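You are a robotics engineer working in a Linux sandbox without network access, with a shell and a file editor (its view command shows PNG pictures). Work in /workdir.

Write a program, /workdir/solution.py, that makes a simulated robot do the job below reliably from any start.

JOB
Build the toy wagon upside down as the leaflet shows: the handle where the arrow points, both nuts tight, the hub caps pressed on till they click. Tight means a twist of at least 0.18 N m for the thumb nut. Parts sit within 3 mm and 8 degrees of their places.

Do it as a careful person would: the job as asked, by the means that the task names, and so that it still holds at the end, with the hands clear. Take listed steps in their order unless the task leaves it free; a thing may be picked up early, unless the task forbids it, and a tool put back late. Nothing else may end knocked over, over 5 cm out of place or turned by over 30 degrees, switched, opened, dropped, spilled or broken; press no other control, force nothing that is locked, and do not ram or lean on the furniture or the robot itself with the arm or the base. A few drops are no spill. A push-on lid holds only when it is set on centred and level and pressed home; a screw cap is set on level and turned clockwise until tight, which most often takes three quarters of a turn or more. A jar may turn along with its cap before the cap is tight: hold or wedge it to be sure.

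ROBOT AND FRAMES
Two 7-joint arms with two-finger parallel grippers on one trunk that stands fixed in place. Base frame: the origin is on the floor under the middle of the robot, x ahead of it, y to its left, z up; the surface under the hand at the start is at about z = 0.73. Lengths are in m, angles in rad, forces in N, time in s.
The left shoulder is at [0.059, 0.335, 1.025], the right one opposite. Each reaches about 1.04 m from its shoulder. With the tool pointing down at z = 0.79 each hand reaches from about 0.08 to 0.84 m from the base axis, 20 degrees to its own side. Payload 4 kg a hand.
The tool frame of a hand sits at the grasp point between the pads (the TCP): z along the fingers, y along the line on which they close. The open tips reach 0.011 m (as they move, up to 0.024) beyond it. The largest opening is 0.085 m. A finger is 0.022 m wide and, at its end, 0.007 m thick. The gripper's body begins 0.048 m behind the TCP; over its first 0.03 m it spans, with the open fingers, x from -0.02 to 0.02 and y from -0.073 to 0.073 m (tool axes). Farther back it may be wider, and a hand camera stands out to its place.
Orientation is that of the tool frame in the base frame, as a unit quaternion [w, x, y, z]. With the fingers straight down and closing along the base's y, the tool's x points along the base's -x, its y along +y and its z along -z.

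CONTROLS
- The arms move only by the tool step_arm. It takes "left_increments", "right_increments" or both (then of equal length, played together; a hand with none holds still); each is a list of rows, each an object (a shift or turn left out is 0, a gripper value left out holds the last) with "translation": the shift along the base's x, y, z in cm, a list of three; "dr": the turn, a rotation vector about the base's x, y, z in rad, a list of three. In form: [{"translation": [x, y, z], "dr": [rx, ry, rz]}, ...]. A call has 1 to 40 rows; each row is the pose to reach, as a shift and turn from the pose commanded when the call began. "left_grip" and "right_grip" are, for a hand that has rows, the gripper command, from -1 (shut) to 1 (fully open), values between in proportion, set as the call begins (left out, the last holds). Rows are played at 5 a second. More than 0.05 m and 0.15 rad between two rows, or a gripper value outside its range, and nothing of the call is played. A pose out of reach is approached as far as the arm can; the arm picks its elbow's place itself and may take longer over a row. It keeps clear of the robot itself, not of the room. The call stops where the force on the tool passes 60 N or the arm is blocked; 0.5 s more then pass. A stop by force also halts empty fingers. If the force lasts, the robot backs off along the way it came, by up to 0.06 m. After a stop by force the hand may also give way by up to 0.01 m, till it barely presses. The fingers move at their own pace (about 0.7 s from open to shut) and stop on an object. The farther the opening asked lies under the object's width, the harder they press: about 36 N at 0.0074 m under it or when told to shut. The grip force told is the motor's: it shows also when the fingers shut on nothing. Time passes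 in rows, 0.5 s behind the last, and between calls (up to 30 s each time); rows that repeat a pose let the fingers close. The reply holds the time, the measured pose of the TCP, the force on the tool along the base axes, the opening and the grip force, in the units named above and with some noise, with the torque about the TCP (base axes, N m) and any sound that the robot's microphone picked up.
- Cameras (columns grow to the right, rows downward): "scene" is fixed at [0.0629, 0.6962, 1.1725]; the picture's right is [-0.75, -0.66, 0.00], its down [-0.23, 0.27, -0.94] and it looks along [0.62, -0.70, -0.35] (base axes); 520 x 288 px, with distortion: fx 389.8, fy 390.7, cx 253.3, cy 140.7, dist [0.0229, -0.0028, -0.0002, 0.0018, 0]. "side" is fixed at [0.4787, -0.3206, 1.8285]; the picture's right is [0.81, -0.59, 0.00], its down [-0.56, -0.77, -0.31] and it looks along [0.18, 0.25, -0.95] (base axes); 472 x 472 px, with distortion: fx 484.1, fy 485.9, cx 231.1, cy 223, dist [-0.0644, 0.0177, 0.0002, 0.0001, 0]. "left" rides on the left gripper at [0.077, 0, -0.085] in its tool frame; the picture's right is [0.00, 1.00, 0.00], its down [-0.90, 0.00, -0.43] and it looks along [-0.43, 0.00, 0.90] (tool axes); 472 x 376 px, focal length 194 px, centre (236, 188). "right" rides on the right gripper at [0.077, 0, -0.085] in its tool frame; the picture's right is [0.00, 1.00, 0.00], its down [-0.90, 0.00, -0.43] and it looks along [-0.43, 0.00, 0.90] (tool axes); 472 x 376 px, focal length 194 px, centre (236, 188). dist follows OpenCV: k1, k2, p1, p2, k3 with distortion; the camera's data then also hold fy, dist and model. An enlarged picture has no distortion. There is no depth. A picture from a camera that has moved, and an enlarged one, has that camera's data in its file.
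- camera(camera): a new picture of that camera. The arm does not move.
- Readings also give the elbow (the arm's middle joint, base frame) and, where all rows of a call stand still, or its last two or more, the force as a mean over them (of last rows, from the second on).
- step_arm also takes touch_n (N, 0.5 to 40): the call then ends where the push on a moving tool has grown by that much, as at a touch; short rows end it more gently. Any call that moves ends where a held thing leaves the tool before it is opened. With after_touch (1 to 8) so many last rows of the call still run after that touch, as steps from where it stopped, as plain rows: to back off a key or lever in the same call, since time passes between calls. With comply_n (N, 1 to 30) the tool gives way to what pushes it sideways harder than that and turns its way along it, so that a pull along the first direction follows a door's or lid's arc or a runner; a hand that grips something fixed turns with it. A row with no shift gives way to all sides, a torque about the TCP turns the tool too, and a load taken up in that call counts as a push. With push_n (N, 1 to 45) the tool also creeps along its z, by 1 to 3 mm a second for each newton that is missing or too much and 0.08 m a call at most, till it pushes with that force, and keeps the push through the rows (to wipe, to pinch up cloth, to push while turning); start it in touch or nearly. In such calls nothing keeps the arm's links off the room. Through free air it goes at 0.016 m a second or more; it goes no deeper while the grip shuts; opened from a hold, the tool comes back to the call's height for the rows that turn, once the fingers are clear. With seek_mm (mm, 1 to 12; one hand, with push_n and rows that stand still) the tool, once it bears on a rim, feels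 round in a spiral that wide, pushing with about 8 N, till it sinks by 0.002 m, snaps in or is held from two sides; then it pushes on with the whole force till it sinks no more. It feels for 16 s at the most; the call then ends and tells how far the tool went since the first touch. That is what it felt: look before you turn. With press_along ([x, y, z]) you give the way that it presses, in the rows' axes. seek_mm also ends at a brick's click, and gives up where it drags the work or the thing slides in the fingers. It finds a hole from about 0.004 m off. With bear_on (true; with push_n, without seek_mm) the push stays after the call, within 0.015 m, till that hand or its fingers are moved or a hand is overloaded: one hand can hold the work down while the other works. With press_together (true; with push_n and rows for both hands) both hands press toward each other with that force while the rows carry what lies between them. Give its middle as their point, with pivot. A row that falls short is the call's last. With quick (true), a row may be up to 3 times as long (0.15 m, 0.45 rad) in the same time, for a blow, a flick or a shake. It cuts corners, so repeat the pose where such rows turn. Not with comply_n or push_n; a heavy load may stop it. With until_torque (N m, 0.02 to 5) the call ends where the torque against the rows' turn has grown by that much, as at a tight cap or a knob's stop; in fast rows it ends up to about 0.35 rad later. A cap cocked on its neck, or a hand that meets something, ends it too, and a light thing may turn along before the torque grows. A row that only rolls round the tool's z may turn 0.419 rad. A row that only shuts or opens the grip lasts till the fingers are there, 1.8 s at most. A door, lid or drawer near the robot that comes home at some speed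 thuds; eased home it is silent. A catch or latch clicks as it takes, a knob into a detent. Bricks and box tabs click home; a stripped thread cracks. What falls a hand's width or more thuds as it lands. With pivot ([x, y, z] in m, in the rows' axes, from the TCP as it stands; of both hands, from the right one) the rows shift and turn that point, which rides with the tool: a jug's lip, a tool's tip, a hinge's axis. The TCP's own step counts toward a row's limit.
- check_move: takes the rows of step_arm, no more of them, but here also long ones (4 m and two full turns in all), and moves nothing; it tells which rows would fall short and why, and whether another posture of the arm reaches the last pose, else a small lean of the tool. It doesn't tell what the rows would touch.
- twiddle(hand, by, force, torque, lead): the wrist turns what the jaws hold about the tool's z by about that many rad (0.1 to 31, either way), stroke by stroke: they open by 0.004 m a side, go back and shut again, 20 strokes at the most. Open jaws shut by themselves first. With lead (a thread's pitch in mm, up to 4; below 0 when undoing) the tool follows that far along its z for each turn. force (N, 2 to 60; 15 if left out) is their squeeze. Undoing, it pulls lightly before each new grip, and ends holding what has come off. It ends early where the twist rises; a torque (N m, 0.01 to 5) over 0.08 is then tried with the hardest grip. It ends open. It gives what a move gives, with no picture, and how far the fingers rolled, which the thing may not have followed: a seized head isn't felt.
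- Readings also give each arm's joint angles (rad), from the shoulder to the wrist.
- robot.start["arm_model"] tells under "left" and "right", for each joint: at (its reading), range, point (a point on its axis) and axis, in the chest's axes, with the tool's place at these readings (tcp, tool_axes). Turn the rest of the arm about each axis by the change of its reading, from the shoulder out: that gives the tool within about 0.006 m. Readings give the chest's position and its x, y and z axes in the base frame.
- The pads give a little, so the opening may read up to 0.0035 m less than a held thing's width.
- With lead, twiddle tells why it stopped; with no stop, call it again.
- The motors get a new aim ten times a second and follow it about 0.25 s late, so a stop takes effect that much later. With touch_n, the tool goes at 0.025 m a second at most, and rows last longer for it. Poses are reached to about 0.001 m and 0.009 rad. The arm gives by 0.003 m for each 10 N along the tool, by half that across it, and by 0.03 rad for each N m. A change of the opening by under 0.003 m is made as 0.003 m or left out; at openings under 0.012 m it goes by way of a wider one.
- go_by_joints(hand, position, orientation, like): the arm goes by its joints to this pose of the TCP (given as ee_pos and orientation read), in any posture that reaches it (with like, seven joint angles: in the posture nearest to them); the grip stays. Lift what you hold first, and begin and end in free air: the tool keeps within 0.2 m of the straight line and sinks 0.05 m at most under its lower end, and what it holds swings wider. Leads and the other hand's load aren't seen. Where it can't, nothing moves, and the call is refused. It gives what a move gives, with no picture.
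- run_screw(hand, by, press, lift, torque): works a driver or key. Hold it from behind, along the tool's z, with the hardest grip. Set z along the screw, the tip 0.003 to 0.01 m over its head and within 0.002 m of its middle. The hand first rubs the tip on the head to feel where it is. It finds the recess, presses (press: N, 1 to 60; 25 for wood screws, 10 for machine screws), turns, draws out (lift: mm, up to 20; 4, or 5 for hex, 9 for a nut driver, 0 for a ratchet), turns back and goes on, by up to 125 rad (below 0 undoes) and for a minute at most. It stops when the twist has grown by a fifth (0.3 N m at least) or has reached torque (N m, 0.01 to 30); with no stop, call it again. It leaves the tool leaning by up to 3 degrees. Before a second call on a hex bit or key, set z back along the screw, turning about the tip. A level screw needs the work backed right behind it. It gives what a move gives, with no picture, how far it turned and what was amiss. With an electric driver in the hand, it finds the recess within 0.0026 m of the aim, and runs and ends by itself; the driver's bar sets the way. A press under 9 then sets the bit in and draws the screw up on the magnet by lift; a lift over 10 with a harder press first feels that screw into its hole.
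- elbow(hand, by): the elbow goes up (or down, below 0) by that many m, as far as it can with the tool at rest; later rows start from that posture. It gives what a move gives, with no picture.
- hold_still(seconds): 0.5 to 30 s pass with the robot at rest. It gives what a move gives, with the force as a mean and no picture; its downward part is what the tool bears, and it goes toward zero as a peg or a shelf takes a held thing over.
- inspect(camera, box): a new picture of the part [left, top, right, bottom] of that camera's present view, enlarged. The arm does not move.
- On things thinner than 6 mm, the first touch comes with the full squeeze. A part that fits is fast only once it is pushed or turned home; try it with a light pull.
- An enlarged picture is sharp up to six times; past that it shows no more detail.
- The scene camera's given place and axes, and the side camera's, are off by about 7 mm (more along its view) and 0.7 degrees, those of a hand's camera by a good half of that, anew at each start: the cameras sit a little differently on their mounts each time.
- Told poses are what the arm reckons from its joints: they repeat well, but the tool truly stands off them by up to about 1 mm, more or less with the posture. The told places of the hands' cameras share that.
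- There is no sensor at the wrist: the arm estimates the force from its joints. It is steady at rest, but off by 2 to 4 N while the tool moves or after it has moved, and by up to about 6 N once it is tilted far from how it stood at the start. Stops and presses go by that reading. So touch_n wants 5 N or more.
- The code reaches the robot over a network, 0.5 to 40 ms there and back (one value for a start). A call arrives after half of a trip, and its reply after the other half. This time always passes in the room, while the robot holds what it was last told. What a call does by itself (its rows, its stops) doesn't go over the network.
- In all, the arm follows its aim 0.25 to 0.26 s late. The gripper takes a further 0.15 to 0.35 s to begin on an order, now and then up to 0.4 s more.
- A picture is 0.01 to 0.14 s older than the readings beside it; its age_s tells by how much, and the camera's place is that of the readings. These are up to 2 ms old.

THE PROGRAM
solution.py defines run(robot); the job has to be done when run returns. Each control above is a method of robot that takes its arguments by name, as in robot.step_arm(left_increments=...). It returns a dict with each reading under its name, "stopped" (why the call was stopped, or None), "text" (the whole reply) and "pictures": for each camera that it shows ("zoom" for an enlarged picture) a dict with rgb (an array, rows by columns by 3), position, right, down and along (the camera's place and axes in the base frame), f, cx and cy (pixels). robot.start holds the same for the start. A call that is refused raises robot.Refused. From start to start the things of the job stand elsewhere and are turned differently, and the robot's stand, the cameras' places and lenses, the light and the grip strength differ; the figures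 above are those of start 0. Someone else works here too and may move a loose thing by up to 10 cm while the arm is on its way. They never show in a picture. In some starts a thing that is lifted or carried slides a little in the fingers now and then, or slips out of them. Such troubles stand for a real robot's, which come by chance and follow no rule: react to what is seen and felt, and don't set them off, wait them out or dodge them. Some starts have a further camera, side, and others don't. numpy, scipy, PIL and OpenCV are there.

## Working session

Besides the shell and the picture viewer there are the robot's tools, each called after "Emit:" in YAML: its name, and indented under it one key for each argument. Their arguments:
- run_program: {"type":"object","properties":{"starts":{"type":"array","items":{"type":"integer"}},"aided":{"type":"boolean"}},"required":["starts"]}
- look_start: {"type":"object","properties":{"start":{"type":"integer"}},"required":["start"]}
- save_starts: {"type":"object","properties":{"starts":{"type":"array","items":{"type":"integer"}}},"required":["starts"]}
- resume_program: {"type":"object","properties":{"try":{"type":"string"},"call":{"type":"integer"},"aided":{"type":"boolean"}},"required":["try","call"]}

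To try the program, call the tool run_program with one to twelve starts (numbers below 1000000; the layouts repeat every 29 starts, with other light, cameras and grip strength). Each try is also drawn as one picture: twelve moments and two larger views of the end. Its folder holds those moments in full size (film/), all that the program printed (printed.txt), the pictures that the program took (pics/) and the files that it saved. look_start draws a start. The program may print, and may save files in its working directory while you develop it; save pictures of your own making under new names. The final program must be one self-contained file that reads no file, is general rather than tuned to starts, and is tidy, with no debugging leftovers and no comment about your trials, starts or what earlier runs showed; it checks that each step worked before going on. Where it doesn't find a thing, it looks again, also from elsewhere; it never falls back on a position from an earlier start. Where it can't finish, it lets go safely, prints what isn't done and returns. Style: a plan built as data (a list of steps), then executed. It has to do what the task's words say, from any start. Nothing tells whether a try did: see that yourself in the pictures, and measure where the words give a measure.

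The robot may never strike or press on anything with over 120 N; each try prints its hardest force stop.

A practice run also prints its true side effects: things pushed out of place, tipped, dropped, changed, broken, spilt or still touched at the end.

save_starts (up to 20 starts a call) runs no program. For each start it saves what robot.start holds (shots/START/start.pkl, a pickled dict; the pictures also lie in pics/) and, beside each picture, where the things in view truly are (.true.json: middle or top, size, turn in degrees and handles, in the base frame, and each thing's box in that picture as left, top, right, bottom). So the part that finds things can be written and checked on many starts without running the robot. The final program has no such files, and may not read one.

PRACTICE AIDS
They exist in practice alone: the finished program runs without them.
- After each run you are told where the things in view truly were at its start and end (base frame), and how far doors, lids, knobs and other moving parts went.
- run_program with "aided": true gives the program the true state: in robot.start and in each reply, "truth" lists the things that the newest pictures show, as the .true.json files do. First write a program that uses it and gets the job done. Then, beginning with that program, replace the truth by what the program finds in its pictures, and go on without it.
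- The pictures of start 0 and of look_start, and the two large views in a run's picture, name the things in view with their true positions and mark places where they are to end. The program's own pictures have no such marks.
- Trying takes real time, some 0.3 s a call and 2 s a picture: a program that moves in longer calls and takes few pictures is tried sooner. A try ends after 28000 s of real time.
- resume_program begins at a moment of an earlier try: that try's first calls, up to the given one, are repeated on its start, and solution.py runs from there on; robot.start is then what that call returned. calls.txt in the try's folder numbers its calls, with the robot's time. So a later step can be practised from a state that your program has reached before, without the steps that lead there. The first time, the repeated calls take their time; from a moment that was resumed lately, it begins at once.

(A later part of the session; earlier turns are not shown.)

```bash
cd /workdir && cat dev/70_planner.py dev/90_run.py
```

```text
# ---------------------------------------------------------------- choosing grasps

CLEAR = 6 * MM        # how far each finger stands off a part before it is gripped
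LEAD_IN = 13 * MM     # how far before its bolt or axle a part is lined up

# The tool's pose in a part's frame, the part's width there, how little that hold is liked, whether the part
# can be fitted in it or only carried, how far the fingers then sink along its z, to bear on what is there,
# and how wide they are open as they come.
Hold = namedtuple('Hold', 'tool width cost fits sink span')
# An arm takes a thing (posed as it is to be held) in a hold and brings it to a target pose.
Transfer = namedtuple('Transfer', 'score arm thing pose hold target')


def pinch(spot, lean, width, cost=0.0, heading=0.0, deeper=0.0, sink=0.0):
    """A hold that puts the lowest end of the fingers at a spot (mm)."""
    R = tool_axes(heading, lean)
    toe = vec(-PAD * np.clip(lean / 0.5, -1, 1), 0, tip_depth(width * MM) - deeper * MM)
    sunk = (PAD - abs(toe[0])) * abs(np.sin(lean))
    return Hold(Pose(vec(*spot) * MM + sunk * Z - R @ toe, R), width * MM, cost, True, sink * MM,
                width * MM + 2 * CLEAR)


def carrying(holds, frame=Pose()):
    """The same holds for carrying only, if they are given in a frame that the part has when it lies some other way."""
    return [hold._replace(tool=frame * hold.tool, fits=False) for hold in holds]


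def tumbled(kind):
    """Holds for carrying a nut or a cap that stands on its head or lies on its side."""
    radius, _, height = kind.drum / MM
    on_head = TURNING[kind] + [pinch((0, 0, 3), lean, 2 * radius) for lean in (0.0, 0.6)]
    on_side = [pinch((0, 0, 2), lean, width, 1, k * np.pi / 2)
               for lean in (0.0, 0.5, 0.8) for k, width in enumerate(2 * (2 * radius, height))]
    return (carrying(on_head, Pose(mm(0, 0, height), turn(np.pi * Y)))
            + carrying(on_side, Pose(mm(-radius, 0, height / 2), turn(np.pi / 2 * Y))))


def cramped(holds):
    """The same holds for a part that has little room: with the fingers less open, and a little off its middle."""
    return [hold._replace(tool=hold.tool.shifted(off * hold.tool.x), span=hold.width + CLEAR)
            for hold in holds for off in (0, -5 * MM, 5 * MM)]


BOLT_HOLDS = [pinch((0, 0, 50), lean, 6, 0.3 * lean, k * np.pi / 6) for lean in (0.0, 0.4, 0.75) for k in range(12)]
WAGON_HOLDS = [pinch((x, 0, 10), lean, 24, lean, heading) for x in (-38, 38) for lean in (0.0, 0.4) for heading in (0, np.pi)]
# Holds that leave the hand room both before and after a quarter turn of a part that has fallen over.
TURNING = {
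    BEAM: [pinch((0, y * side, 31.5), lean, 38, 2, side * np.pi / 2, sink=2)   # by the two ribs
           for lean, y in ((1.05, -1), (-0.5, 8.3)) for side in (1, -1)],
    NUT: [pinch((x, 0, 1.2), lean, 27.6, 1) for lean, x in ((1.05, 0.8), (-0.5, 6.9))],
    WHEEL: [pinch((0, 0, -7.5), lean, 58, 1, deeper=1) for lean in (0.8, 1.05, -0.5)],
    CAP: [pinch((x, 0, 1), lean, 22, 1) for lean, x in ((1.05, -1.3), (-0.5, 9.3))],
}
HOLDS = {
    BEAM: [pinch((x, 0, 7), lean, 24, abs(lean - 0.74) + abs(x) / 60)
           for lean in (0.74, 0.45, 0.95, 0.0) for x in (0, -22, 22)]
          + carrying(TURNING[BEAM])
          + carrying([pinch((x * np.cos(heading), 0, 5), lean, 30, 1, heading)
                      for lean, x in ((0, 0), (0.3, -30), (0.7, -36)) for heading in (0, np.pi)],
                     Pose(mm(0, -12, 15), turn(-np.pi / 2 * X))),
    HANDLE: [pinch((42, 0, 1.2), lean, 24, abs(lean - 0.4)) for lean in (0.4, 0.65, 0.0)]
            + carrying([pinch((x, 0, 1.2), lean, 24, 0.2, heading)
                        for x in (80, 110) for lean in (0.0, 0.74) for heading in (0, np.pi)])
            + carrying([pinch((150, y * side, 1), lean, 11.5, 0.5, side * np.pi / 2) for side in (1, -1)
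                        for lean, y in ((0.15, -29), (0.3, -31.5), (0.45, -33), (0.6, -30.5), (0.75, -26.5),
                                        (0.3, 23), (0.5, 22), (0.75, 25))]),
    WASHER: [pinch((0, 0, -2.4), lean, 22.6, abs(lean - 0.6)) for lean in (0.6, 0.74, 0.45, 0.9, 0.25)]
            + [pinch((0, 0, 1.4), lean, 22.6, 2 + lean, sink=2.4) for lean in (0.0, 0.45, 0.6, 0.74)],
    NUT: [pinch((0, 0, 4.5), 0.0, 27.6)]
         + carrying(TURNING[NUT] + [pinch((0, 0, 2), lean, 27.6) for lean in (0.5, 0.8)]) + tumbled(NUT),
    WHEEL: [pinch((0, 0, -11), -np.pi / 2, 58, deeper=10)]
           + carrying(TURNING[WHEEL] + [pinch((0, 0, -7.5), lean, 58, 0.5) for lean in (-1.1, 0.0, 0.4)]),
    CAP: [pinch((0, 0, 2), 0.78, 22), pinch((0, 0, 2), 0.5, 22, 0.3)]
         + carrying(TURNING[CAP] + [pinch((0, 0, 1.5), 0.0, 22)]) + tumbled(CAP),
}


def twins(kind, pose, flips=True):
    """All poses in which a part of this kind looks the same."""
    count = 36 if kind.drum is not None else 2 if kind is BEAM else 1
    sides = [pose] + [pose.nudged(vec(0, 0, 0, np.pi, 0, 0))] * (flips and kind is WHEEL)
    return [side.nudged(vec(0, 0, 0, 0, 0, 2 * np.pi * k / count)) for side in sides for k in range(count)]


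def best_pose(arm, hold, poses, cloud, ways):
    """Of some poses of a part, the one that suits the arm best, with its score; the hand must also
    have room with the part shifted by each of ways."""
    rated = []
    for pose in poses:
        tool = pose * hold.tool
        ease = arm.ease(tool)
        if ease > 0:
            across = max(0, -arm.side * tool.p[1] - 0.06)
            rated.append((ease - abs(tool.y[2]) - 0.1 * abs(arm.wrist_joints(tool)[2]) - 4 * across, pose, tool))
    best = (-np.inf, None)
    for score, pose, tool in sorted(rated, key=lambda entry: -entry[0]):
        if score + 1 <= best[0]:
            break
        tools = [tool.shifted(way) for way in ways]
        gap = min([clearance(t, hold.span, cloud) for t in tools] + [clearance(tool, hold.width, cloud)])
        if gap > 1.2 * MM and all(arm.ease(t) > 0 for t in tools):
            best = max(best, (score + min(gap / (8 * MM), 1), pose), key=lambda entry: entry[0])
    return best


UPWARD = [h * Z for h in (0.0, 0.02, 0.045)]


def takes(cell, thing, arm, hold, cloud=None):
    """The best way for an arm to take a thing in a hold: its score, and the thing's pose for it."""
    return best_pose(arm, hold, twins(thing.kind, thing.pose), cell.cloud(thing) if cloud is None else cloud, UPWARD)


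def fittings(cell, step, part=None):
    """The ways in which a part can be brought to a step's place: score, arm, hold and the part's pose."""
    slot, cloud = cell.bed * step.slot, cell.cloud(part)
    poses = twins(step.kind, slot.shifted(step.drop * slot.z), flips=False)
    ways = [t * (step.travel + LEAD_IN - step.drop) * slot.z for t in (0, 0.5, 1)]
    found = []
    for arm, hold in product(cell.arms, HOLDS[step.kind]):
        if hold.fits and step.side in (None, arm.name):
            score, pose = best_pose(arm, hold, poses, cloud, ways)
            if pose is not None:
                found.append((score - hold.cost, arm, hold, pose.shifted(-step.drop * slot.z)))
    return found


def direct_transfer(cell, thing, ways):
    """The best transfer of a thing by one of these ways, or None."""
    transfers = []
    for score, arm, hold, target in ways:
        taking, pose = takes(cell, thing, arm, hold)
        if pose is not None:
            transfers.append(Transfer(score + taking - 10 * norm(thing.middle - target.p), arm, thing, pose, hold, target))
    return max(transfers, key=lambda transfer: transfer.score, default=None)


def allows(kind, hold, tilt):
    """Whether the table leaves a hand room for a hold on a part that lies at a tilt."""
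    tools = [twin * hold.tool for twin in twins(kind, kind.resting(vec(0, 0), tilt, 0))]
    return any(tool.z[2] < -0.35 and clearance(tool, hold.span, np.zeros((0, 3))) > MM for tool in tools)


SIDINGS = [vec(x, y, 0) for x in (0, -0.025, 0.04) for y in (0, -0.035, 0.035, -0.06, 0.06, -0.085, 0.085)]
SPOTS = [vec(x, side * y) for x in np.arange(0.53, 0.8, 0.03) for y in np.arange(0.14, 0.48, 0.03) for side in (1, -1)]


def staging_transfer(cell, thing, holds, tilt, next_holds, keep_out):
    """A transfer that lays a thing at a tilt on a free spot nearby, where it can be taken in one of next_holds."""
    kind, cloud = thing.kind, cell.cloud(thing)
    grasps = [(arm, hold, *takes(cell, thing, arm, hold, cloud))
              for hold in holds if allows(kind, hold, tilt) for arm in cell.arms]
    grasps = sorted([grasp for grasp in grasps if grasp[3] is not None], key=lambda g: g[1].cost - g[2])[:4]
    spots = sorted(SPOTS, key=lambda spot: norm(spot - thing.middle[:2])) if grasps else []
    yaws = np.arange(12 if tilt or kind.drum is None else 1) * np.pi / 6
    for (room, least), spot, yaw in product(((35 * MM, 1.7), (20 * MM, 1.3), (12 * MM, 0.3)), spots, yaws):
        there = Thing(kind, kind.resting(spot, tilt, yaw))
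        if there.cloud[:, 0].min() < TABLE_EDGE + 0.02 or gap_to(there, cloud, room) < room or intrudes(there, keep_out):
            continue
        for arm, hold, _, pose in grasps:
            score, target = best_pose(arm, hold, twins(kind, there.pose), cloud, UPWARD)
            if score > least and any(takes(cell, there, *then, cloud)[0] > least for then in next_holds):
                return Transfer(score, arm, thing, pose, hold, target)
    return None


def better_place(cell, parts, holds, next_holds, keep_out):
    """A transfer after which one of some parts can be taken in one of next_holds or, failing that, be turned over."""
    kind = parts[0].kind
    aims = [(kind.tilts[0], next_holds)]
    if kind in TURNING:
        aims.append((kind.tilts[1], list(product(cell.arms, TURNING[kind]))))
    return next(filter(None, (staging_transfer(cell, part, holds, *aim, keep_out) for aim in aims for part in parts)), None)


def haulage(cell, goal):
    """A transfer that slides the wagon, held by a beam, till its bed has a pose; or None."""
    slot, cloud = cell.fitted[0].slot, cell.cloud()
    beam, transfers = Thing(BEAM, cell.bed * slot), []
    for arm, hold in product(cell.arms, WAGON_HOLDS):
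        ease = min(arm.ease((bed * slot * hold.tool).shifted(way)) for bed in (cell.bed, goal) for way in UPWARD)
        if ease > 0 and clearance(beam.pose * hold.tool, hold.span, cloud) > 3 * MM:
            transfers.append(Transfer(ease - hold.cost, arm, beam, beam.pose, hold, goal * slot))
    return max(transfers, key=lambda transfer: transfer.score, default=None)


def making_room(cell, part):
    """A transfer that slides the wagon off a part that it hems in, without running into anything; or None."""
    wagon = np.concatenate([thing.cloud for thing in cell.wagon()])
    shadow = wagon * (1, 1, 0) + part.middle[2] * Z

    def free(shift):
        return all(gap_to(thing, wagon + t * shift) > min(gap_to(thing, wagon), 5 * MM) - 2 * MM
                   for thing in cell.things for t in (0.25, 0.5, 0.75, 1))

    shifts = [shift for shift in SIDINGS if cell.fitted and gap_to(part, shadow + shift) > max(gap_to(part, shadow), 0) + 5 * MM]
    shifts.sort(key=lambda shift: 0.2 * norm(shift) - gap_to(part, shadow + shift, 0.05))
    return next(filter(None, (haulage(cell, cell.bed.shifted(shift)) for shift in shifts if free(shift))), None)


def intrudes(thing, boxes):
    return any(box.distance(thing.cloud).min() < 0 for box in boxes)


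# ---------------------------------------------------------------- the job

ATTEMPTS = 7


def clear_way(cell):
    """Moves aside what lies where the bed has to go."""
    sweep = [BED.boxes[0].grown(12 * MM).moved(pose) for _, way in tows(cell.bed) for pose in way]
    room = sweep + wagon_room(WORKPLACE)

    def aside(thing):
        holds = [(arm, hold) for arm, hold in product(cell.arms, HOLDS[thing.kind])
                 if arm.side * thing.middle[1] >= 0 and hold.fits and (hold.sink or hold.cost < 0.1)]
        return staging_transfer(cell, thing, HOLDS[thing.kind], 0, holds, room)

    for _ in range(8):
        in_way = [thing for thing in cell.things if thing.kind in (WASHER, NUT, CAP) and intrudes(thing, room)
                  or thing.kind in (BEAM, HANDLE) and intrudes(thing, sweep)]
        transfer = next(filter(None, map(aside, in_way)), None)
        if transfer is None:
            return
        carry_out(cell, transfer)
        survey(cell)


def prepare(cell):
    """Sees to it that the cameras are calibrated and that the bed is where both hands reach all of it."""
    for arm in cell.arms:
        if not arm.calibrated:
            calibrate(cell, arm)
            survey(cell)
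    for _ in range(4):
        if bed_in_reach(cell.bed, 1.6 if cell.fitted else 1.0):
            return
        clear_way(cell)
        if cell.fitted:
            haul(cell, haulage(cell, WORKPLACE))
        else:
            slide_bed(cell, tows(cell.bed)[0][0])


def recover(cell):
    """Puts back what is held, frees the fingers and parks both arms."""
    for arm in cell.arms:
        if arm.load:
            with suppress(Trouble):
                tool = arm.source * arm.load.pose.inverse()
                cell.travel(arm, tool.shifted(25 * MM * Z))
                arm.creep(tool, touch=6)
        arm.load = None
        with suppress(Trouble):
            if not arm.is_at(arm.park):
                if arm.opening > 2 * MM and arm.reading('gripper_force') > 10:
                    arm.grip(min(arm.opening + 2 * CLEAR, OPEN))
                arm.play([arm.pose.shifted(k * 0.015 * Z) for k in (1, 2, 3)])
    for arm in cell.arms:
        try:
            cell.park(arm)
        except Trouble:
            with suppress(Trouble):
                arm.play(arm.path(arm.pose, Pose(arm.park.p, arm.pose.R), 0.04))
                arm.straighten()


def review(cell, step):
    """Brings the list of fitted parts in line with what shows of a step's part; returns its pose there, or None."""
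    pose = examine(cell, step)
    if (pose is None) == (step in cell.fitted):
        cell.fitted = [other for other in cell.fitted if other != step] + [step] * (pose is not None)
        cell.fast.discard(step)
        survey(cell)
    return pose


def accomplish(cell, step):
    """Does a step and checks it, with a new look and a new try after any trouble."""
    for attempt in range(ATTEMPTS + 1):
        try:
            if attempt or cell.bed is None:
                survey(cell)
            prepare(cell)
            pose = review(cell, step) if attempt else None
            if is_home(cell, step, pose):
                return
            if attempt < ATTEMPTS:
                fit_part(cell, step) if pose is None else mend(cell, step, pose)
        except (Trouble, ValueError) as trouble:   # the latter from a picture that can't be fitted
            print(f'Trouble with the {step}: {trouble}.')
            recover(cell)


def confirmed(cell, step):
    """Whether a step is seen to hold at the end; a beam and its washer are hidden by then, under their nut."""
    with suppress(Trouble):
        return step in cell.fitted and (step.kind in (BEAM, WASHER) or is_home(cell, step, examine(cell, step)))
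    return False


def run(robot):
    cell = Cell(robot)
    for step in PLAN:
        accomplish(cell, step)
        if step not in cell.fitted:
            break
    undone = [str(step) for step in PLAN if not confirmed(cell, step)]
    print(f"Not done: {', '.join(undone)}." if undone else 'The wagon is built.')
```

```bash
cd /workdir && cat dev/30_parts.py dev/60_survey.py
```

```text
# ---------------------------------------------------------------- the kit

TABLE, TABLE_EDGE, TABLE_SIDE = 0.73, 0.48, 0.58
DECK = 40 * MM                                   # top of the upturned bed over the table
BOLT_X = {'rear': -70 * MM, 'front': 70 * MM}    # along the arrow from the bed's middle
BOLT_TOP = {'rear': 84 * MM, 'front': 96 * MM}
BEAM_HEIGHT, BEAM_END = 30 * MM, 64 * MM
BEAM_TOP = TABLE + DECK + BEAM_HEIGHT            # of a fitted beam, over the floor
AXLE_HEIGHT, AXLE_END, CAPPED_END = 18 * MM, 98 * MM, 102 * MM
SNAP = 2 * MM                                    # the last stretch of a cap's way, which takes force
HANDLE_HEIGHT, CROSSBAR_X = 11 * MM, 150 * MM
WASHER_HEIGHT = 4 * MM
PITCH, THREAD = 1 * MM, 6 * MM                   # a nut's way for one turn, and for all its turns
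SIDES = {'left': 1, 'right': -1}
ARROW = MM * np.array([(35.57, 0, 40.5), (-0.33, 25.63, 40.5), (-0.33, 9.3, 40.5), (-35.02, 9.3, 40.5),
                       (-35.02, -9.3, 40.5), (-0.33, -9.3, 40.5), (-0.33, -25.63, 40.5)])


def mm_box(low, high):
    return Box(*mm(low, high))


def drum_cloud(radius, low, high):
    """Points on the surface of a cylinder along z."""
    ring = circle(1.0, 0.0, None, count=int(radius / MM * 1.5) + 8).points
    walls = [ring * radius + h * Z for h in np.linspace(low, high, int((high - low) / (4 * MM)) + 2)]
    faces = [ring * r + h * Z for r in np.arange(0, radius, 6 * MM) for h in (low, high)]
    return np.concatenate(walls + faces)


RIBS = [mm_box((14 * side, -10, 30), (19 * side, 10, 35)) for side in (1, -1)]   # on a beam, to either side of its hole


def bed_edges(eye):
    return [line(a, b, np.cross(b - a, Z), 'light', count=16) for a, b in zip(ARROW, np.roll(ARROW, -1, axis=0))]


def beam_edges(eye):
    body = mm_box((-63.7, -11.8, 0.2), (63.7, 11.8, 29.7))
    hole = circle(3.3 * MM, 28.4 * MM, 'light', -1, unit(eye)[2] > 0.8, count=24)
    ribs = [edge._replace(facing=edge.facing & ~body.grown(MM).hides(eye, 2 * edge.points - eye))
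            for rib in RIBS if abs(unit(eye)[1]) > 0.7 for edge in block_outline(rib.low, rib.high, eye, 'warm')]
    return block_outline(body.low, body.high, eye, 'warm', glancing=0.22) + [hole] + ribs


def handle_edges(eye):
    shaft = block_outline(*mm((-13.4, -12, 0), (140, 12, 10.7)), eye, 'warm')
    frame = Pose(vec(CROSSBAR_X, 0, 5.6 * MM), turn(np.pi / 2 * X))
    bar = lathe_outline(mm((5.6, -32.7), (5.6, 32.7)), frame.local(eye), 'red')
    bar = [edge._replace(facing=edge.facing & (np.abs(edge.points[:, 2]) > 15 * MM)) for edge in bar]
    hole = circle(3.23 * MM, 10.7 * MM, 'light', -1, count=24)
    return [edge for edge in shaft if edge.points[:, 0].min() < 0.13] + placed(bar, frame) + [hole]


def washer_edges(eye):
    hole = circle(3.6 * MM, 2 * MM + np.sign(eye[2]) * 1.5 * MM, None, count=24)
    return ragged(lathe_outline(mm((11.2, 0.6), (11.2, 3.4)), eye, None) + [hole], 0.3 * MM)


def nut_edges(eye):
    above, below = unit(eye)[2] > 0.25, unit(eye)[2] < -0.25
    holes = [circle(3.17 * MM, 14.8 * MM, None, facing=above, count=32), circle(4.35 * MM, 0, None, facing=below, count=24)]
    collar = circle(7.65 * MM, 0.3 * MM, None, facing=below, count=24)
    return ragged(lathe_outline(mm((13.55, 4.6), (13.55, 14.8)), eye, None) + [collar], 0.35 * MM) + holes


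def wheel_edges(eye):
    hub = circle(21.05 * MM, 8.08 * MM * np.sign(eye[2]), 'light', 1, abs(unit(eye)[2]) > 0.12, count=72)
    return lathe_outline(mm((25.88, -9), (28.93, -6.47), (28.93, 6.47), (25.88, 9)), eye, 'light', -1) + [hub]


def cap_edges(eye):
    hole = circle(4.5 * MM, 0, 'red', -1, unit(eye)[2] < -0.2, count=24)
    return ragged(lathe_outline(mm((10.94, 0), (10.94, 14.1), (10.05, 15.7), (5, 18)), eye, None) + [hole], 0.1 * MM)


def rack_edges(eye):
    sides = block_outline(*mm((-60, -25.5, 0), (60, 25.5, 10.3)), eye, 'warm')[:4]
    return sides + block_outline(*mm((-60, -20, 0), (60, 20, 3)), eye, 'warm', 3 * MM)[4:8]


def stand_edges(eye):
    return block_outline(*mm((-44.6, -19.3, 0), (44.6, 19.3, 2.5)), eye, 'warm', 3 * MM)


class Kind:
    """A sort of thing: its edges, its bulk (for round parts their radius and extent along z),
    and the tilts about its x at which it can come to lie, the likeliest first."""

    def __init__(self, name, edges=None, boxes=(), drum=None, tilts=(0.0,), middle=None, spacing=5 * MM):
        self.name, self.edges, self.drum, self.tilts = name, edges, drum and vec(*drum) * MM, tilts
        if drum:
            radius, low, high = self.drum
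            self.boxes = [Box(vec(-radius, -radius, low), vec(radius, radius, high))]
            self.cloud = drum_cloud(*self.drum)
        else:
            self.boxes = list(boxes)
            self.cloud = np.concatenate([box.surface(spacing) for box in boxes])
        self.middle = (self.boxes[0].low + self.boxes[0].high) / 2 if middle is None else middle
        self.radius = np.linalg.norm(self.cloud - self.middle, axis=1).max()

    def resting(self, spot, tilt, yaw, floor=TABLE, slope=0.0):
        """The pose in which it lies on a floor with its middle over a spot, its x rising at a slope."""
        R = turn(yaw * Z) @ turn(-slope * Y) @ turn(tilt * X)
        return Pose(vec(*(spot[:2] - R[:2] @ self.middle), floor - (self.cloud @ R[2]).min()), R)


BED = Kind('bed', bed_edges, [mm_box((-110, -60, 0), (110, 60, 40)),
                              mm_box((-73, -3, 40), (-67, 3, 84)), mm_box((67, -3, 40), (73, 3, 96))], middle=DECK * Z)
BEAM = Kind('beam', beam_edges, [mm_box((-64, -12, 0), (64, 12, 30)), mm_box((-98, -4, 14), (98, 4, 22))] + RIBS,
            tilts=(0, np.pi / 2))
HANDLE = Kind('handle', handle_edges, [mm_box((-13, -12, 0), (150, 12, 11)), mm_box((144, -33, 0), (156, 33, 12))])
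WASHER = Kind('washer', washer_edges, drum=(11.3, 0, 4), tilts=(0, 0.37))
NUT = Kind('nut', nut_edges, drum=(13.8, 0, 15), tilts=(0, np.pi / 2, np.pi))
WHEEL = Kind('wheel', wheel_edges, drum=(29, -9, 9), tilts=(np.pi / 2, 0, 0.45, 1.0))
CAP = Kind('cap', cap_edges, drum=(11, 0, 18), tilts=(0, np.pi / 2, np.pi))
RACK = Kind('rack', rack_edges, [mm_box((-60, -26, 0), (60, 26, 5)),
                                 mm_box((-60, 18, 5), (60, 26, 11)), mm_box((-60, -26, 5), (60, -18, 11))])
STAND = Kind('stand', stand_edges, [mm_box((-45, -20, 0), (45, 20, 4)), mm_box((-45, -6, 4), (45, 6, 8))], spacing=2.5 * MM)
LEAFLET = Kind('leaflet', None, [Box(vec(0, -0.22, 0), vec(0.004, 0.22, 0.28), Pose(R=turn(0.5 * Y)))])
SMALL = (WASHER, NUT, CAP)


class Thing:
    def __init__(self, kind, pose, seed=None):
        self.kind, self.pose, self.seed = kind, pose, seed   # the last is the patch by which it was found

    middle = property(lambda self: self.pose.at(self.kind.middle))
    cloud = property(lambda self: self.pose.at(self.kind.cloud))
    boxes = property(lambda self: [box.moved(self.pose) for box in self.kind.boxes])


class Step(namedtuple('Step', 'kind end side', defaults=(None,))):
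    """One part to be fitted: at the rear or the front of the bed and, on an axle, left or right."""

    def __str__(self):
        return ' '.join(word for word in (self.end, self.side, self.kind.name) if word)

    @property
    def slot(self):
        """Where the part ends, in the bed's frame; its z points out along the bolt or axle."""
        x = BOLT_X[self.end]
        if self.side:
            out = SIDES[self.side] * Y
            apart = BEAM_END + (9.3 if self.kind is WHEEL else 20.2) * MM
            return Pose(vec(x, 0, DECK + AXLE_HEIGHT) + apart * out, np.stack([Z, np.cross(out, Z), out], axis=1))
        deck = DECK + BEAM_HEIGHT + HANDLE_HEIGHT * (self.end == 'front')
        height = {BEAM: DECK, HANDLE: DECK + BEAM_HEIGHT, WASHER: deck, NUT: deck + WASHER_HEIGHT}[self.kind]
        return upright(vec(x, 0, height), np.pi / 2 * (self.kind is BEAM))

    @property
    def travel(self):
        """How far the part goes from first meeting its bolt or axle to its place."""
        if self.side:
            return AXLE_END - abs(self.slot.p[1]) - self.kind.drum[1]
        return BOLT_TOP[self.end] - self.slot.p[2]

    @property
    def drop(self):
        """How far short of its place the part is let go; a washer leaves no room for fingers there."""
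        return 8 * MM * (self.kind is WASHER)


ENDS = ('rear', 'front')
PLAN = ([Step(BEAM, end) for end in ENDS]
        + [Step(HANDLE, 'front')]
        + [Step(WASHER, end) for end in ENDS]
        + [Step(NUT, end) for end in ENDS]
        + [Step(WHEEL, end, side) for end in ENDS for side in SIDES]
        + [Step(CAP, end, side) for end in ENDS for side in SIDES])



# ---------------------------------------------------------------- finding things

# How a kind of thing shows from above: its colour, the length and width of that patch, and how many there are.
Look = namedtuple('Look', 'kind colour length width stock')
# A patch of a thing's colour: how full it is, whose camera saw it, where the ray through it meets the table,
# and the direction of its length.
Seed = namedtuple('Seed', 'strength arm spot yaw')

BED_LOOK = Look(BED, 'arrow', 70 * MM, 28 * MM, 1)
LOOKS = [Look(WHEEL, 'black', 62 * MM, 62 * MM, 4), Look(HANDLE, 'wood', 156 * MM, 25 * MM, 1),
         Look(BEAM, 'wood', 132 * MM, 27 * MM, 2), Look(CAP, 'red', 22 * MM, 22 * MM, 4),
         Look(RACK, 'warm', 120 * MM, 52 * MM, 2), Look(STAND, 'warm', 90 * MM, 39 * MM, 1),
         Look(NUT, 'warm', 27 * MM, 27 * MM, 2), Look(WASHER, 'ring', 22 * MM, 22 * MM, 2)]
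LOOKOUTS = [vec(0.1, -0.13, 0), vec(0.15, 0.1, 0), vec(-0.07, 0.08, 0)]   # from where the left hand parks
SLOPES = (-0.6, -0.45, -0.3, -0.15, 0.15, 0.3, 0.45, 0.6)   # of a long part with one end on something
SURE_FIT = 0.77


def rings(rgb, radius):
    """For each pixel, how much it looks like the middle of a ring: an even face, unlike its hole and its surroundings."""
    def around(share):
        return np.stack([cv2.warpAffine(rgb, np.column_stack([np.eye(2), share * radius * way]), rgb.shape[1::-1])
                         for way in circle(1.0, 0.0, None, count=12).points[:, :2]])

    face = around(0.6).mean(axis=0)
    hole, uneven, outside = (np.linalg.norm(around(share) - face, axis=-1) for share in (0.2, 0.6, 1.35))
    rim = np.tanh(np.minimum(outside[:6], outside[6:]) / 20).mean(axis=0)
    return 2 * rim * np.tanh(hole.mean(axis=0) / 50) / (1 + uneven.mean(axis=0) / 15)


def overview(arm):
    """A wide picture of the table, and masks of the colours in it."""
    left = 56 + 35 * arm.side
    view = arm.look(box=[left, 0, left + 360, 287])
    pixels = np.stack(np.meshgrid(*map(np.arange, view.size)), axis=-1)
    x, y, _ = np.moveaxis(view.on_level(pixels, TABLE), -1, 0)
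    table = (x > TABLE_EDGE - 0.02) & (np.abs(y) < TABLE_SIDE)
    table &= ~view.covered([box.grown(2 * MM).moved(arm.pose) for box in finger_boxes(arm.opening)])
    balance = 150 / np.median(view.rgb[table], axis=0)
    arm.gain = arm.gain * balance
    view.rgb *= balance
    rgb = cv2.GaussianBlur(view.rgb, (0, 0), 0.6)
    hue, saturation, value = cv2.split(cv2.cvtColor(rgb, cv2.COLOR_RGB2HSV))
    vivid = (saturation > 0.28) & (saturation * value > 20)
    warm, green = vivid & (hue > 14) & (hue < 68), vivid & (hue > 90) & (hue < 180)
    deck = cv2.morphologyEx(green.astype(np.uint8), cv2.MORPH_CLOSE, np.ones((35, 35), np.uint8)) > 0
    off_deck = cv2.dilate(green.astype(np.uint8), None) == 0
    masks = {'arrow': deck & ~vivid & (value > 130), 'black': (saturation < 0.4) & (value < 62), 'wood': warm & (value > 150),
             'red': vivid & ((hue < 14) | (hue > 335)), 'warm': warm,
             'ring': rings(rgb, WASHER.drum[0] * view.f / (view.camera.p[2] - TABLE)) * off_deck}
    return view, {colour: mask * table for colour, mask in masks.items()}


def seeds(arm, view, mask, look):
    """The patches in a mask that fill the outline of a kind of thing, and not the band round it."""
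    scale = view.f / (view.camera.p[2] - TABLE - 0.015)
    reach = int((0.55 * look.length + 0.012) * scale)
    u, v = np.mgrid[-reach:reach + 1, -reach:reach + 1][::-1] / scale
    ways = [level(angle)[:2] for angle in np.arange(36 if look.length > look.width else 1) * np.pi / 36]
    scores = []
    for c, s in ways:
        box = np.maximum(np.abs(u * c + v * s) - look.length / 2, np.abs(v * c - u * s) - look.width / 2)
        out = box if len(ways) > 1 else np.hypot(u, v) - look.width / 2
        inside, band = out < 0, (out > 0) & (out < 9 * MM)
        kernel = inside / inside.sum() - band / band.sum()
        scores.append(mask if look.colour == 'ring' else
                      cv2.filter2D(mask.astype(np.float32), -1, kernel, borderType=cv2.BORDER_CONSTANT))
    best, apart = cv2.GaussianBlur(np.max(scores, axis=0), (0, 0), 1), int(look.width * scale) | 1
    found = []
    for row, column in np.argwhere((best > 0.2) & (best == cv2.dilate(best, np.ones((apart, apart), np.uint8)))):
        way = ways[np.argmax([score[row, column] for score in scores])]
        spot, along = view.on_level(vec(column, row) + [(0, 0), way], TABLE)
        found.append(Seed(best[row, column] - 0.5 * norm((spot - view.camera.p)[:2]), arm, spot, bearing(along - spot)))
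    return found


def on_ray(seed, height):
    """Where a thing at a height would be to show as a seed."""
    eye = (seed.arm.pose * HAND_CAMERA).p
    return seed.spot + (eye - seed.spot) * (height - seed.spot[2]) / (eye[2] - seed.spot[2])


def likely_poses(seed, kind, tilt, floor=TABLE, slope=0.0):
    """Groups of like poses in which a thing would show as a seed."""
    if kind.drum is None:
        drift = np.tan(slope) * (on_ray(seed, 1) - on_ray(seed, 0))
        fans = [bearing(level(seed.yaw + end) + drift) + np.arange(-3, 4) * 0.04 for end in (0, np.pi)]
    else:
        fans = [[0.0]] if abs(np.sin(tilt)) < 0.1 else np.arange(36).reshape(6, 6) * np.pi / 18
    spot = on_ray(seed, kind.resting(seed.spot, tilt, 0, floor, slope).at(kind.middle)[2])
    return [[kind.resting(spot, tilt, yaw, floor, slope) for yaw in fan] for fan in fans]


def fitted_beams(cell):
    return [thing for thing in cell.wagon() if thing.kind is BEAM]


def lies(cell, seed, kind):
    """How a thing can lie at a seed, on the table or on what else is there: its tilts, each with its floor."""
    things = cell.wagon() + cell.things
    shelves = [box for thing in things if kind in HOLDS and thing.kind in (BED, RACK, STAND) for box in thing.boxes
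               if box.high[2] <= DECK and box.distance(on_ray(seed, TABLE + box.high[2])) < MM]
    top = TABLE + max((box.high[2] for box in shelves), default=0)
    bottom = TABLE + max((box.high[2] for box in shelves if box.low[2] == 0), default=0)   # past rails and ridges
    if kind is WASHER and not any(box.distance(on_ray(seed, top)) < kind.radius and box.corners()[:, 2].max() > top + MM
                                  for thing in things for box in thing.boxes):
        ways = [(0.0, top)]   # there is nothing for it to lean on
    else:
        ways = [(tilt, top if abs(np.sin(tilt)) < 0.1 else bottom) for tilt in kind.tilts]
    foot = on_ray(seed, BEAM_TOP + kind.middle[2]) - kind.middle[2] * Z
    perched = kind in SMALL and any(beam.boxes[0].distance(foot) < 8 * MM for beam in fitted_beams(cell))
    return ways + [(tilt, BEAM_TOP) for tilt in kind.tilts if perched]


def identify(cell, seed, kind):
    """Looks closely at a seed; returns the thing of that kind if it is there, however it lies, or None."""
    def shape(eye):
        return ragged(kind.edges(eye), (0.3 * MM + 0.006 * kind.radius) * (kind is not BED))

    def unusual(fit):
        return abs(angle_between(fit.pose.z, Z) - kind.tilts[0]) > 0.1

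    def rating(fit):
        return fit.merit - (10 if kind is CAP else 16) * unusual(fit)

    def best_of(groups):
        priors = [slide_to_edges(view, shape, group, 7 * MM + 0.08 * max(np.ptp(points, axis=0))) for group in groups]
        fit = max((fit_shape([view], shape, prior, lying_spread(kind, prior), 0) for prior in priors), key=rating)
        return max(fit, fit_shape([view], shape, fit.pose, lying_spread(kind, fit.pose), 10 * MM), key=rating)

    ways = lies(cell, seed, kind)
    groups = [group for way in ways for group in likely_poses(seed, kind, *way)]
    points = np.concatenate([outline_points(kind.edges, pose) for group in groups for pose in group[::6]])
    margin = (10 + 12 * (kind in (BEAM, HANDLE))) * MM
    view = cell.picture(seed.arm, points, margin, [] if kind is BED else cell.neighbours(Thing(kind, groups[0][0])))
    fit = best_of(groups)
    others = [fit_shape([view], shape, fit.pose, own_spread(kind, LEANING, fit.pose.R), 0)] * (kind in HOLDS and len(groups) > 1)
    if kind in (BEAM, HANDLE) and fit.support < 0.95 and seed.strength > 0.3:
        others.append(best_of([group for tilt, slope in product(kind.tilts, SLOPES)
                               for group in likely_poses(seed, kind, tilt, slope=slope)]))
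    fit = max((other for other in others if other.support > max(fit.support + 0.1, 0.85)), key=rating, default=fit)
    thing = Thing(kind, fit.pose, seed)
    doubt = 0.05 * unusual(fit) + 0.2 * sum(miss.kind is kind and norm(miss.middle - thing.middle) < 0.015 for miss in cell.misses)
    shown = fit.count / sum(edge.facing.sum() for edge in shape(fit.pose.local(view.camera.p)))
    return thing if fit.support > SURE_FIT + doubt and shown > 0.35 else None


def find_leaflet(sights):
    """The leaflet stands behind the parts, its foot a long, straight, white edge; returns a list of it, or none."""
    poses = [upright(vec(x, y, TABLE), yaw) for x, y, yaw in
             product(np.arange(0.8, 1.12, 0.004), np.arange(-0.24, 0.25, 0.02), np.arange(-0.4, 0.41, 0.02))]
    foot = np.stack([np.linspace(vec(side, -0.2, 0), vec(side, 0.2, 0), 30) for side in (5 * MM, -5 * MM)])
    points, steps = np.stack([pose.at(foot) for pose in poses], axis=1), []
    for view, _ in sights.values():
        paper, table = view.sample('light', view.project(points))
        steps.append(np.tanh((paper - table) / 30) * (paper > 160) * (table > 90) * view.shows(points[0]))
    scores = np.max(steps, axis=0).mean(axis=1)
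    return [Thing(LEAFLET, poses[scores.argmax()])] if scores.max() > 0.85 else []


def locate_bed(cell, sights):
    """Finds the bed's arrow with each camera, and notes by how much the two disagree; tells whether it did."""
    seen = {}
    for arm, (view, masks) in sights.items():
        for seed in sorted(seeds(arm, view, masks['arrow'], BED_LOOK), key=lambda seed: -seed.strength)[:2]:
            bed = identify(cell, seed, BED)
            if bed:
                seen[arm] = bed.pose
                break
    if seen:
        cell.bed = flat(upright(np.mean([pose.p - arm.bias for arm, pose in seen.items()], axis=0),
                                bearing(sum(pose.x for pose in seen.values()))))
    for arm, pose in seen.items():
        arm.bias = pose.p - cell.bed.p
    return bool(seen)


def missing(cell, look):
    return look.stock - sum(thing.kind is look.kind for thing in cell.wagon() + cell.things)


def locate_things(cell, sights, look, known):
    """Adds the things of one kind to the cell; those that show just as before need no closer look."""
    explained = [box.grown(3 * MM) for thing in cell.wagon() + cell.things for box in thing.boxes
                 if thing.kind is not BED and {thing.kind, look.kind} not in ({STAND, WASHER}, {RACK, WHEEL})]
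    patches = [seed for arm, (view, masks) in sights.items()
               for seed in seeds(arm, view, masks[look.colour] * ~view.covered(explained), look)]
    cell.things += [thing for thing in known if thing.kind is look.kind and thing.seed and any(
        thing.seed.arm is seed.arm and norm(thing.seed.spot - seed.spot) < 3 * MM
        and abs(np.sin(thing.seed.yaw - seed.yaw)) < 0.1 for seed in patches)]
    for seed in sorted(patches, key=lambda seed: -seed.strength)[:3 * look.stock + 2]:
        eye = sights[seed.arm][0].camera.p
        taken = [box for thing in cell.things if thing.kind is look.kind for box in thing.boxes]
        if missing(cell, look) > 0 and not any(box.grown(3 * MM).hides(eye, seed.spot) for box in taken):
            cell.things += filter(None, [identify(cell, seed, look.kind)])
    if look.kind not in HOLDS:   # a fixture stays where it is, also when it no longer shows well
        cell.things += [thing for thing in known if thing.kind is look.kind and not any(
            other.kind is look.kind and norm(other.middle - thing.middle) < 0.04 for other in cell.things)][:missing(cell, look)]


def search_beams(cell, look):
    """Looks for a missing small part along the tops of the fitted beams, where its colour doesn't give it away."""
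    for beam, x in product(fitted_beams(cell), (-56, -40, -24, 24, 40, 56)):
        spot = beam.pose.at(vec(x * MM, 0, BEAM_HEIGHT) + look.kind.middle)
        if missing(cell, look) > 0 and all(norm(thing.middle - spot) > 0.025 for thing in cell.things):
            arm = min(cell.arms, key=lambda arm: norm(arm.pose.p - spot))
            cell.things += filter(None, [identify(cell, Seed(1, arm, spot, 0), look.kind)])


def lookouts(cell):
    """Brings both hands to one lookout after the other, the first being where they park."""
    for arm in cell.arms:
        cell.park(arm)
    yield
    for shift in LOOKOUTS:
        for arm in cell.arms:
            arm.move(arm.park.shifted(shift * (1, arm.side, 1)))
        yield


def survey(cell):
    """Finds the bed and the things on the table from the parked hands, and from other places while one is missing."""
    looks = LOOKS if all(arm.calibrated for arm in cell.arms) else []
    known, bed_found = cell.things, False
    for count, _ in enumerate(lookouts(cell)):
        sights = {arm: overview(arm) for arm in cell.arms}
        if count == 0:
            cell.things = [thing for thing in known if thing.kind is LEAFLET]
        if not any(thing.kind is LEAFLET for thing in cell.things):
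            cell.things += find_leaflet(sights)
        bed_found = bed_found or locate_bed(cell, sights)
        for look in looks:
            if missing(cell, look) > 0:
                locate_things(cell, sights, look, [] if count else known)
        if bed_found and cell.things and not any(missing(cell, look) > 0 for look in looks):
            break
    for arm in cell.arms:
        cell.park(arm)
    if not bed_found:
        raise Trouble("the bed's arrow is not in sight")
    for look in looks:
        if look.kind in SMALL:
            search_beams(cell, look)
```

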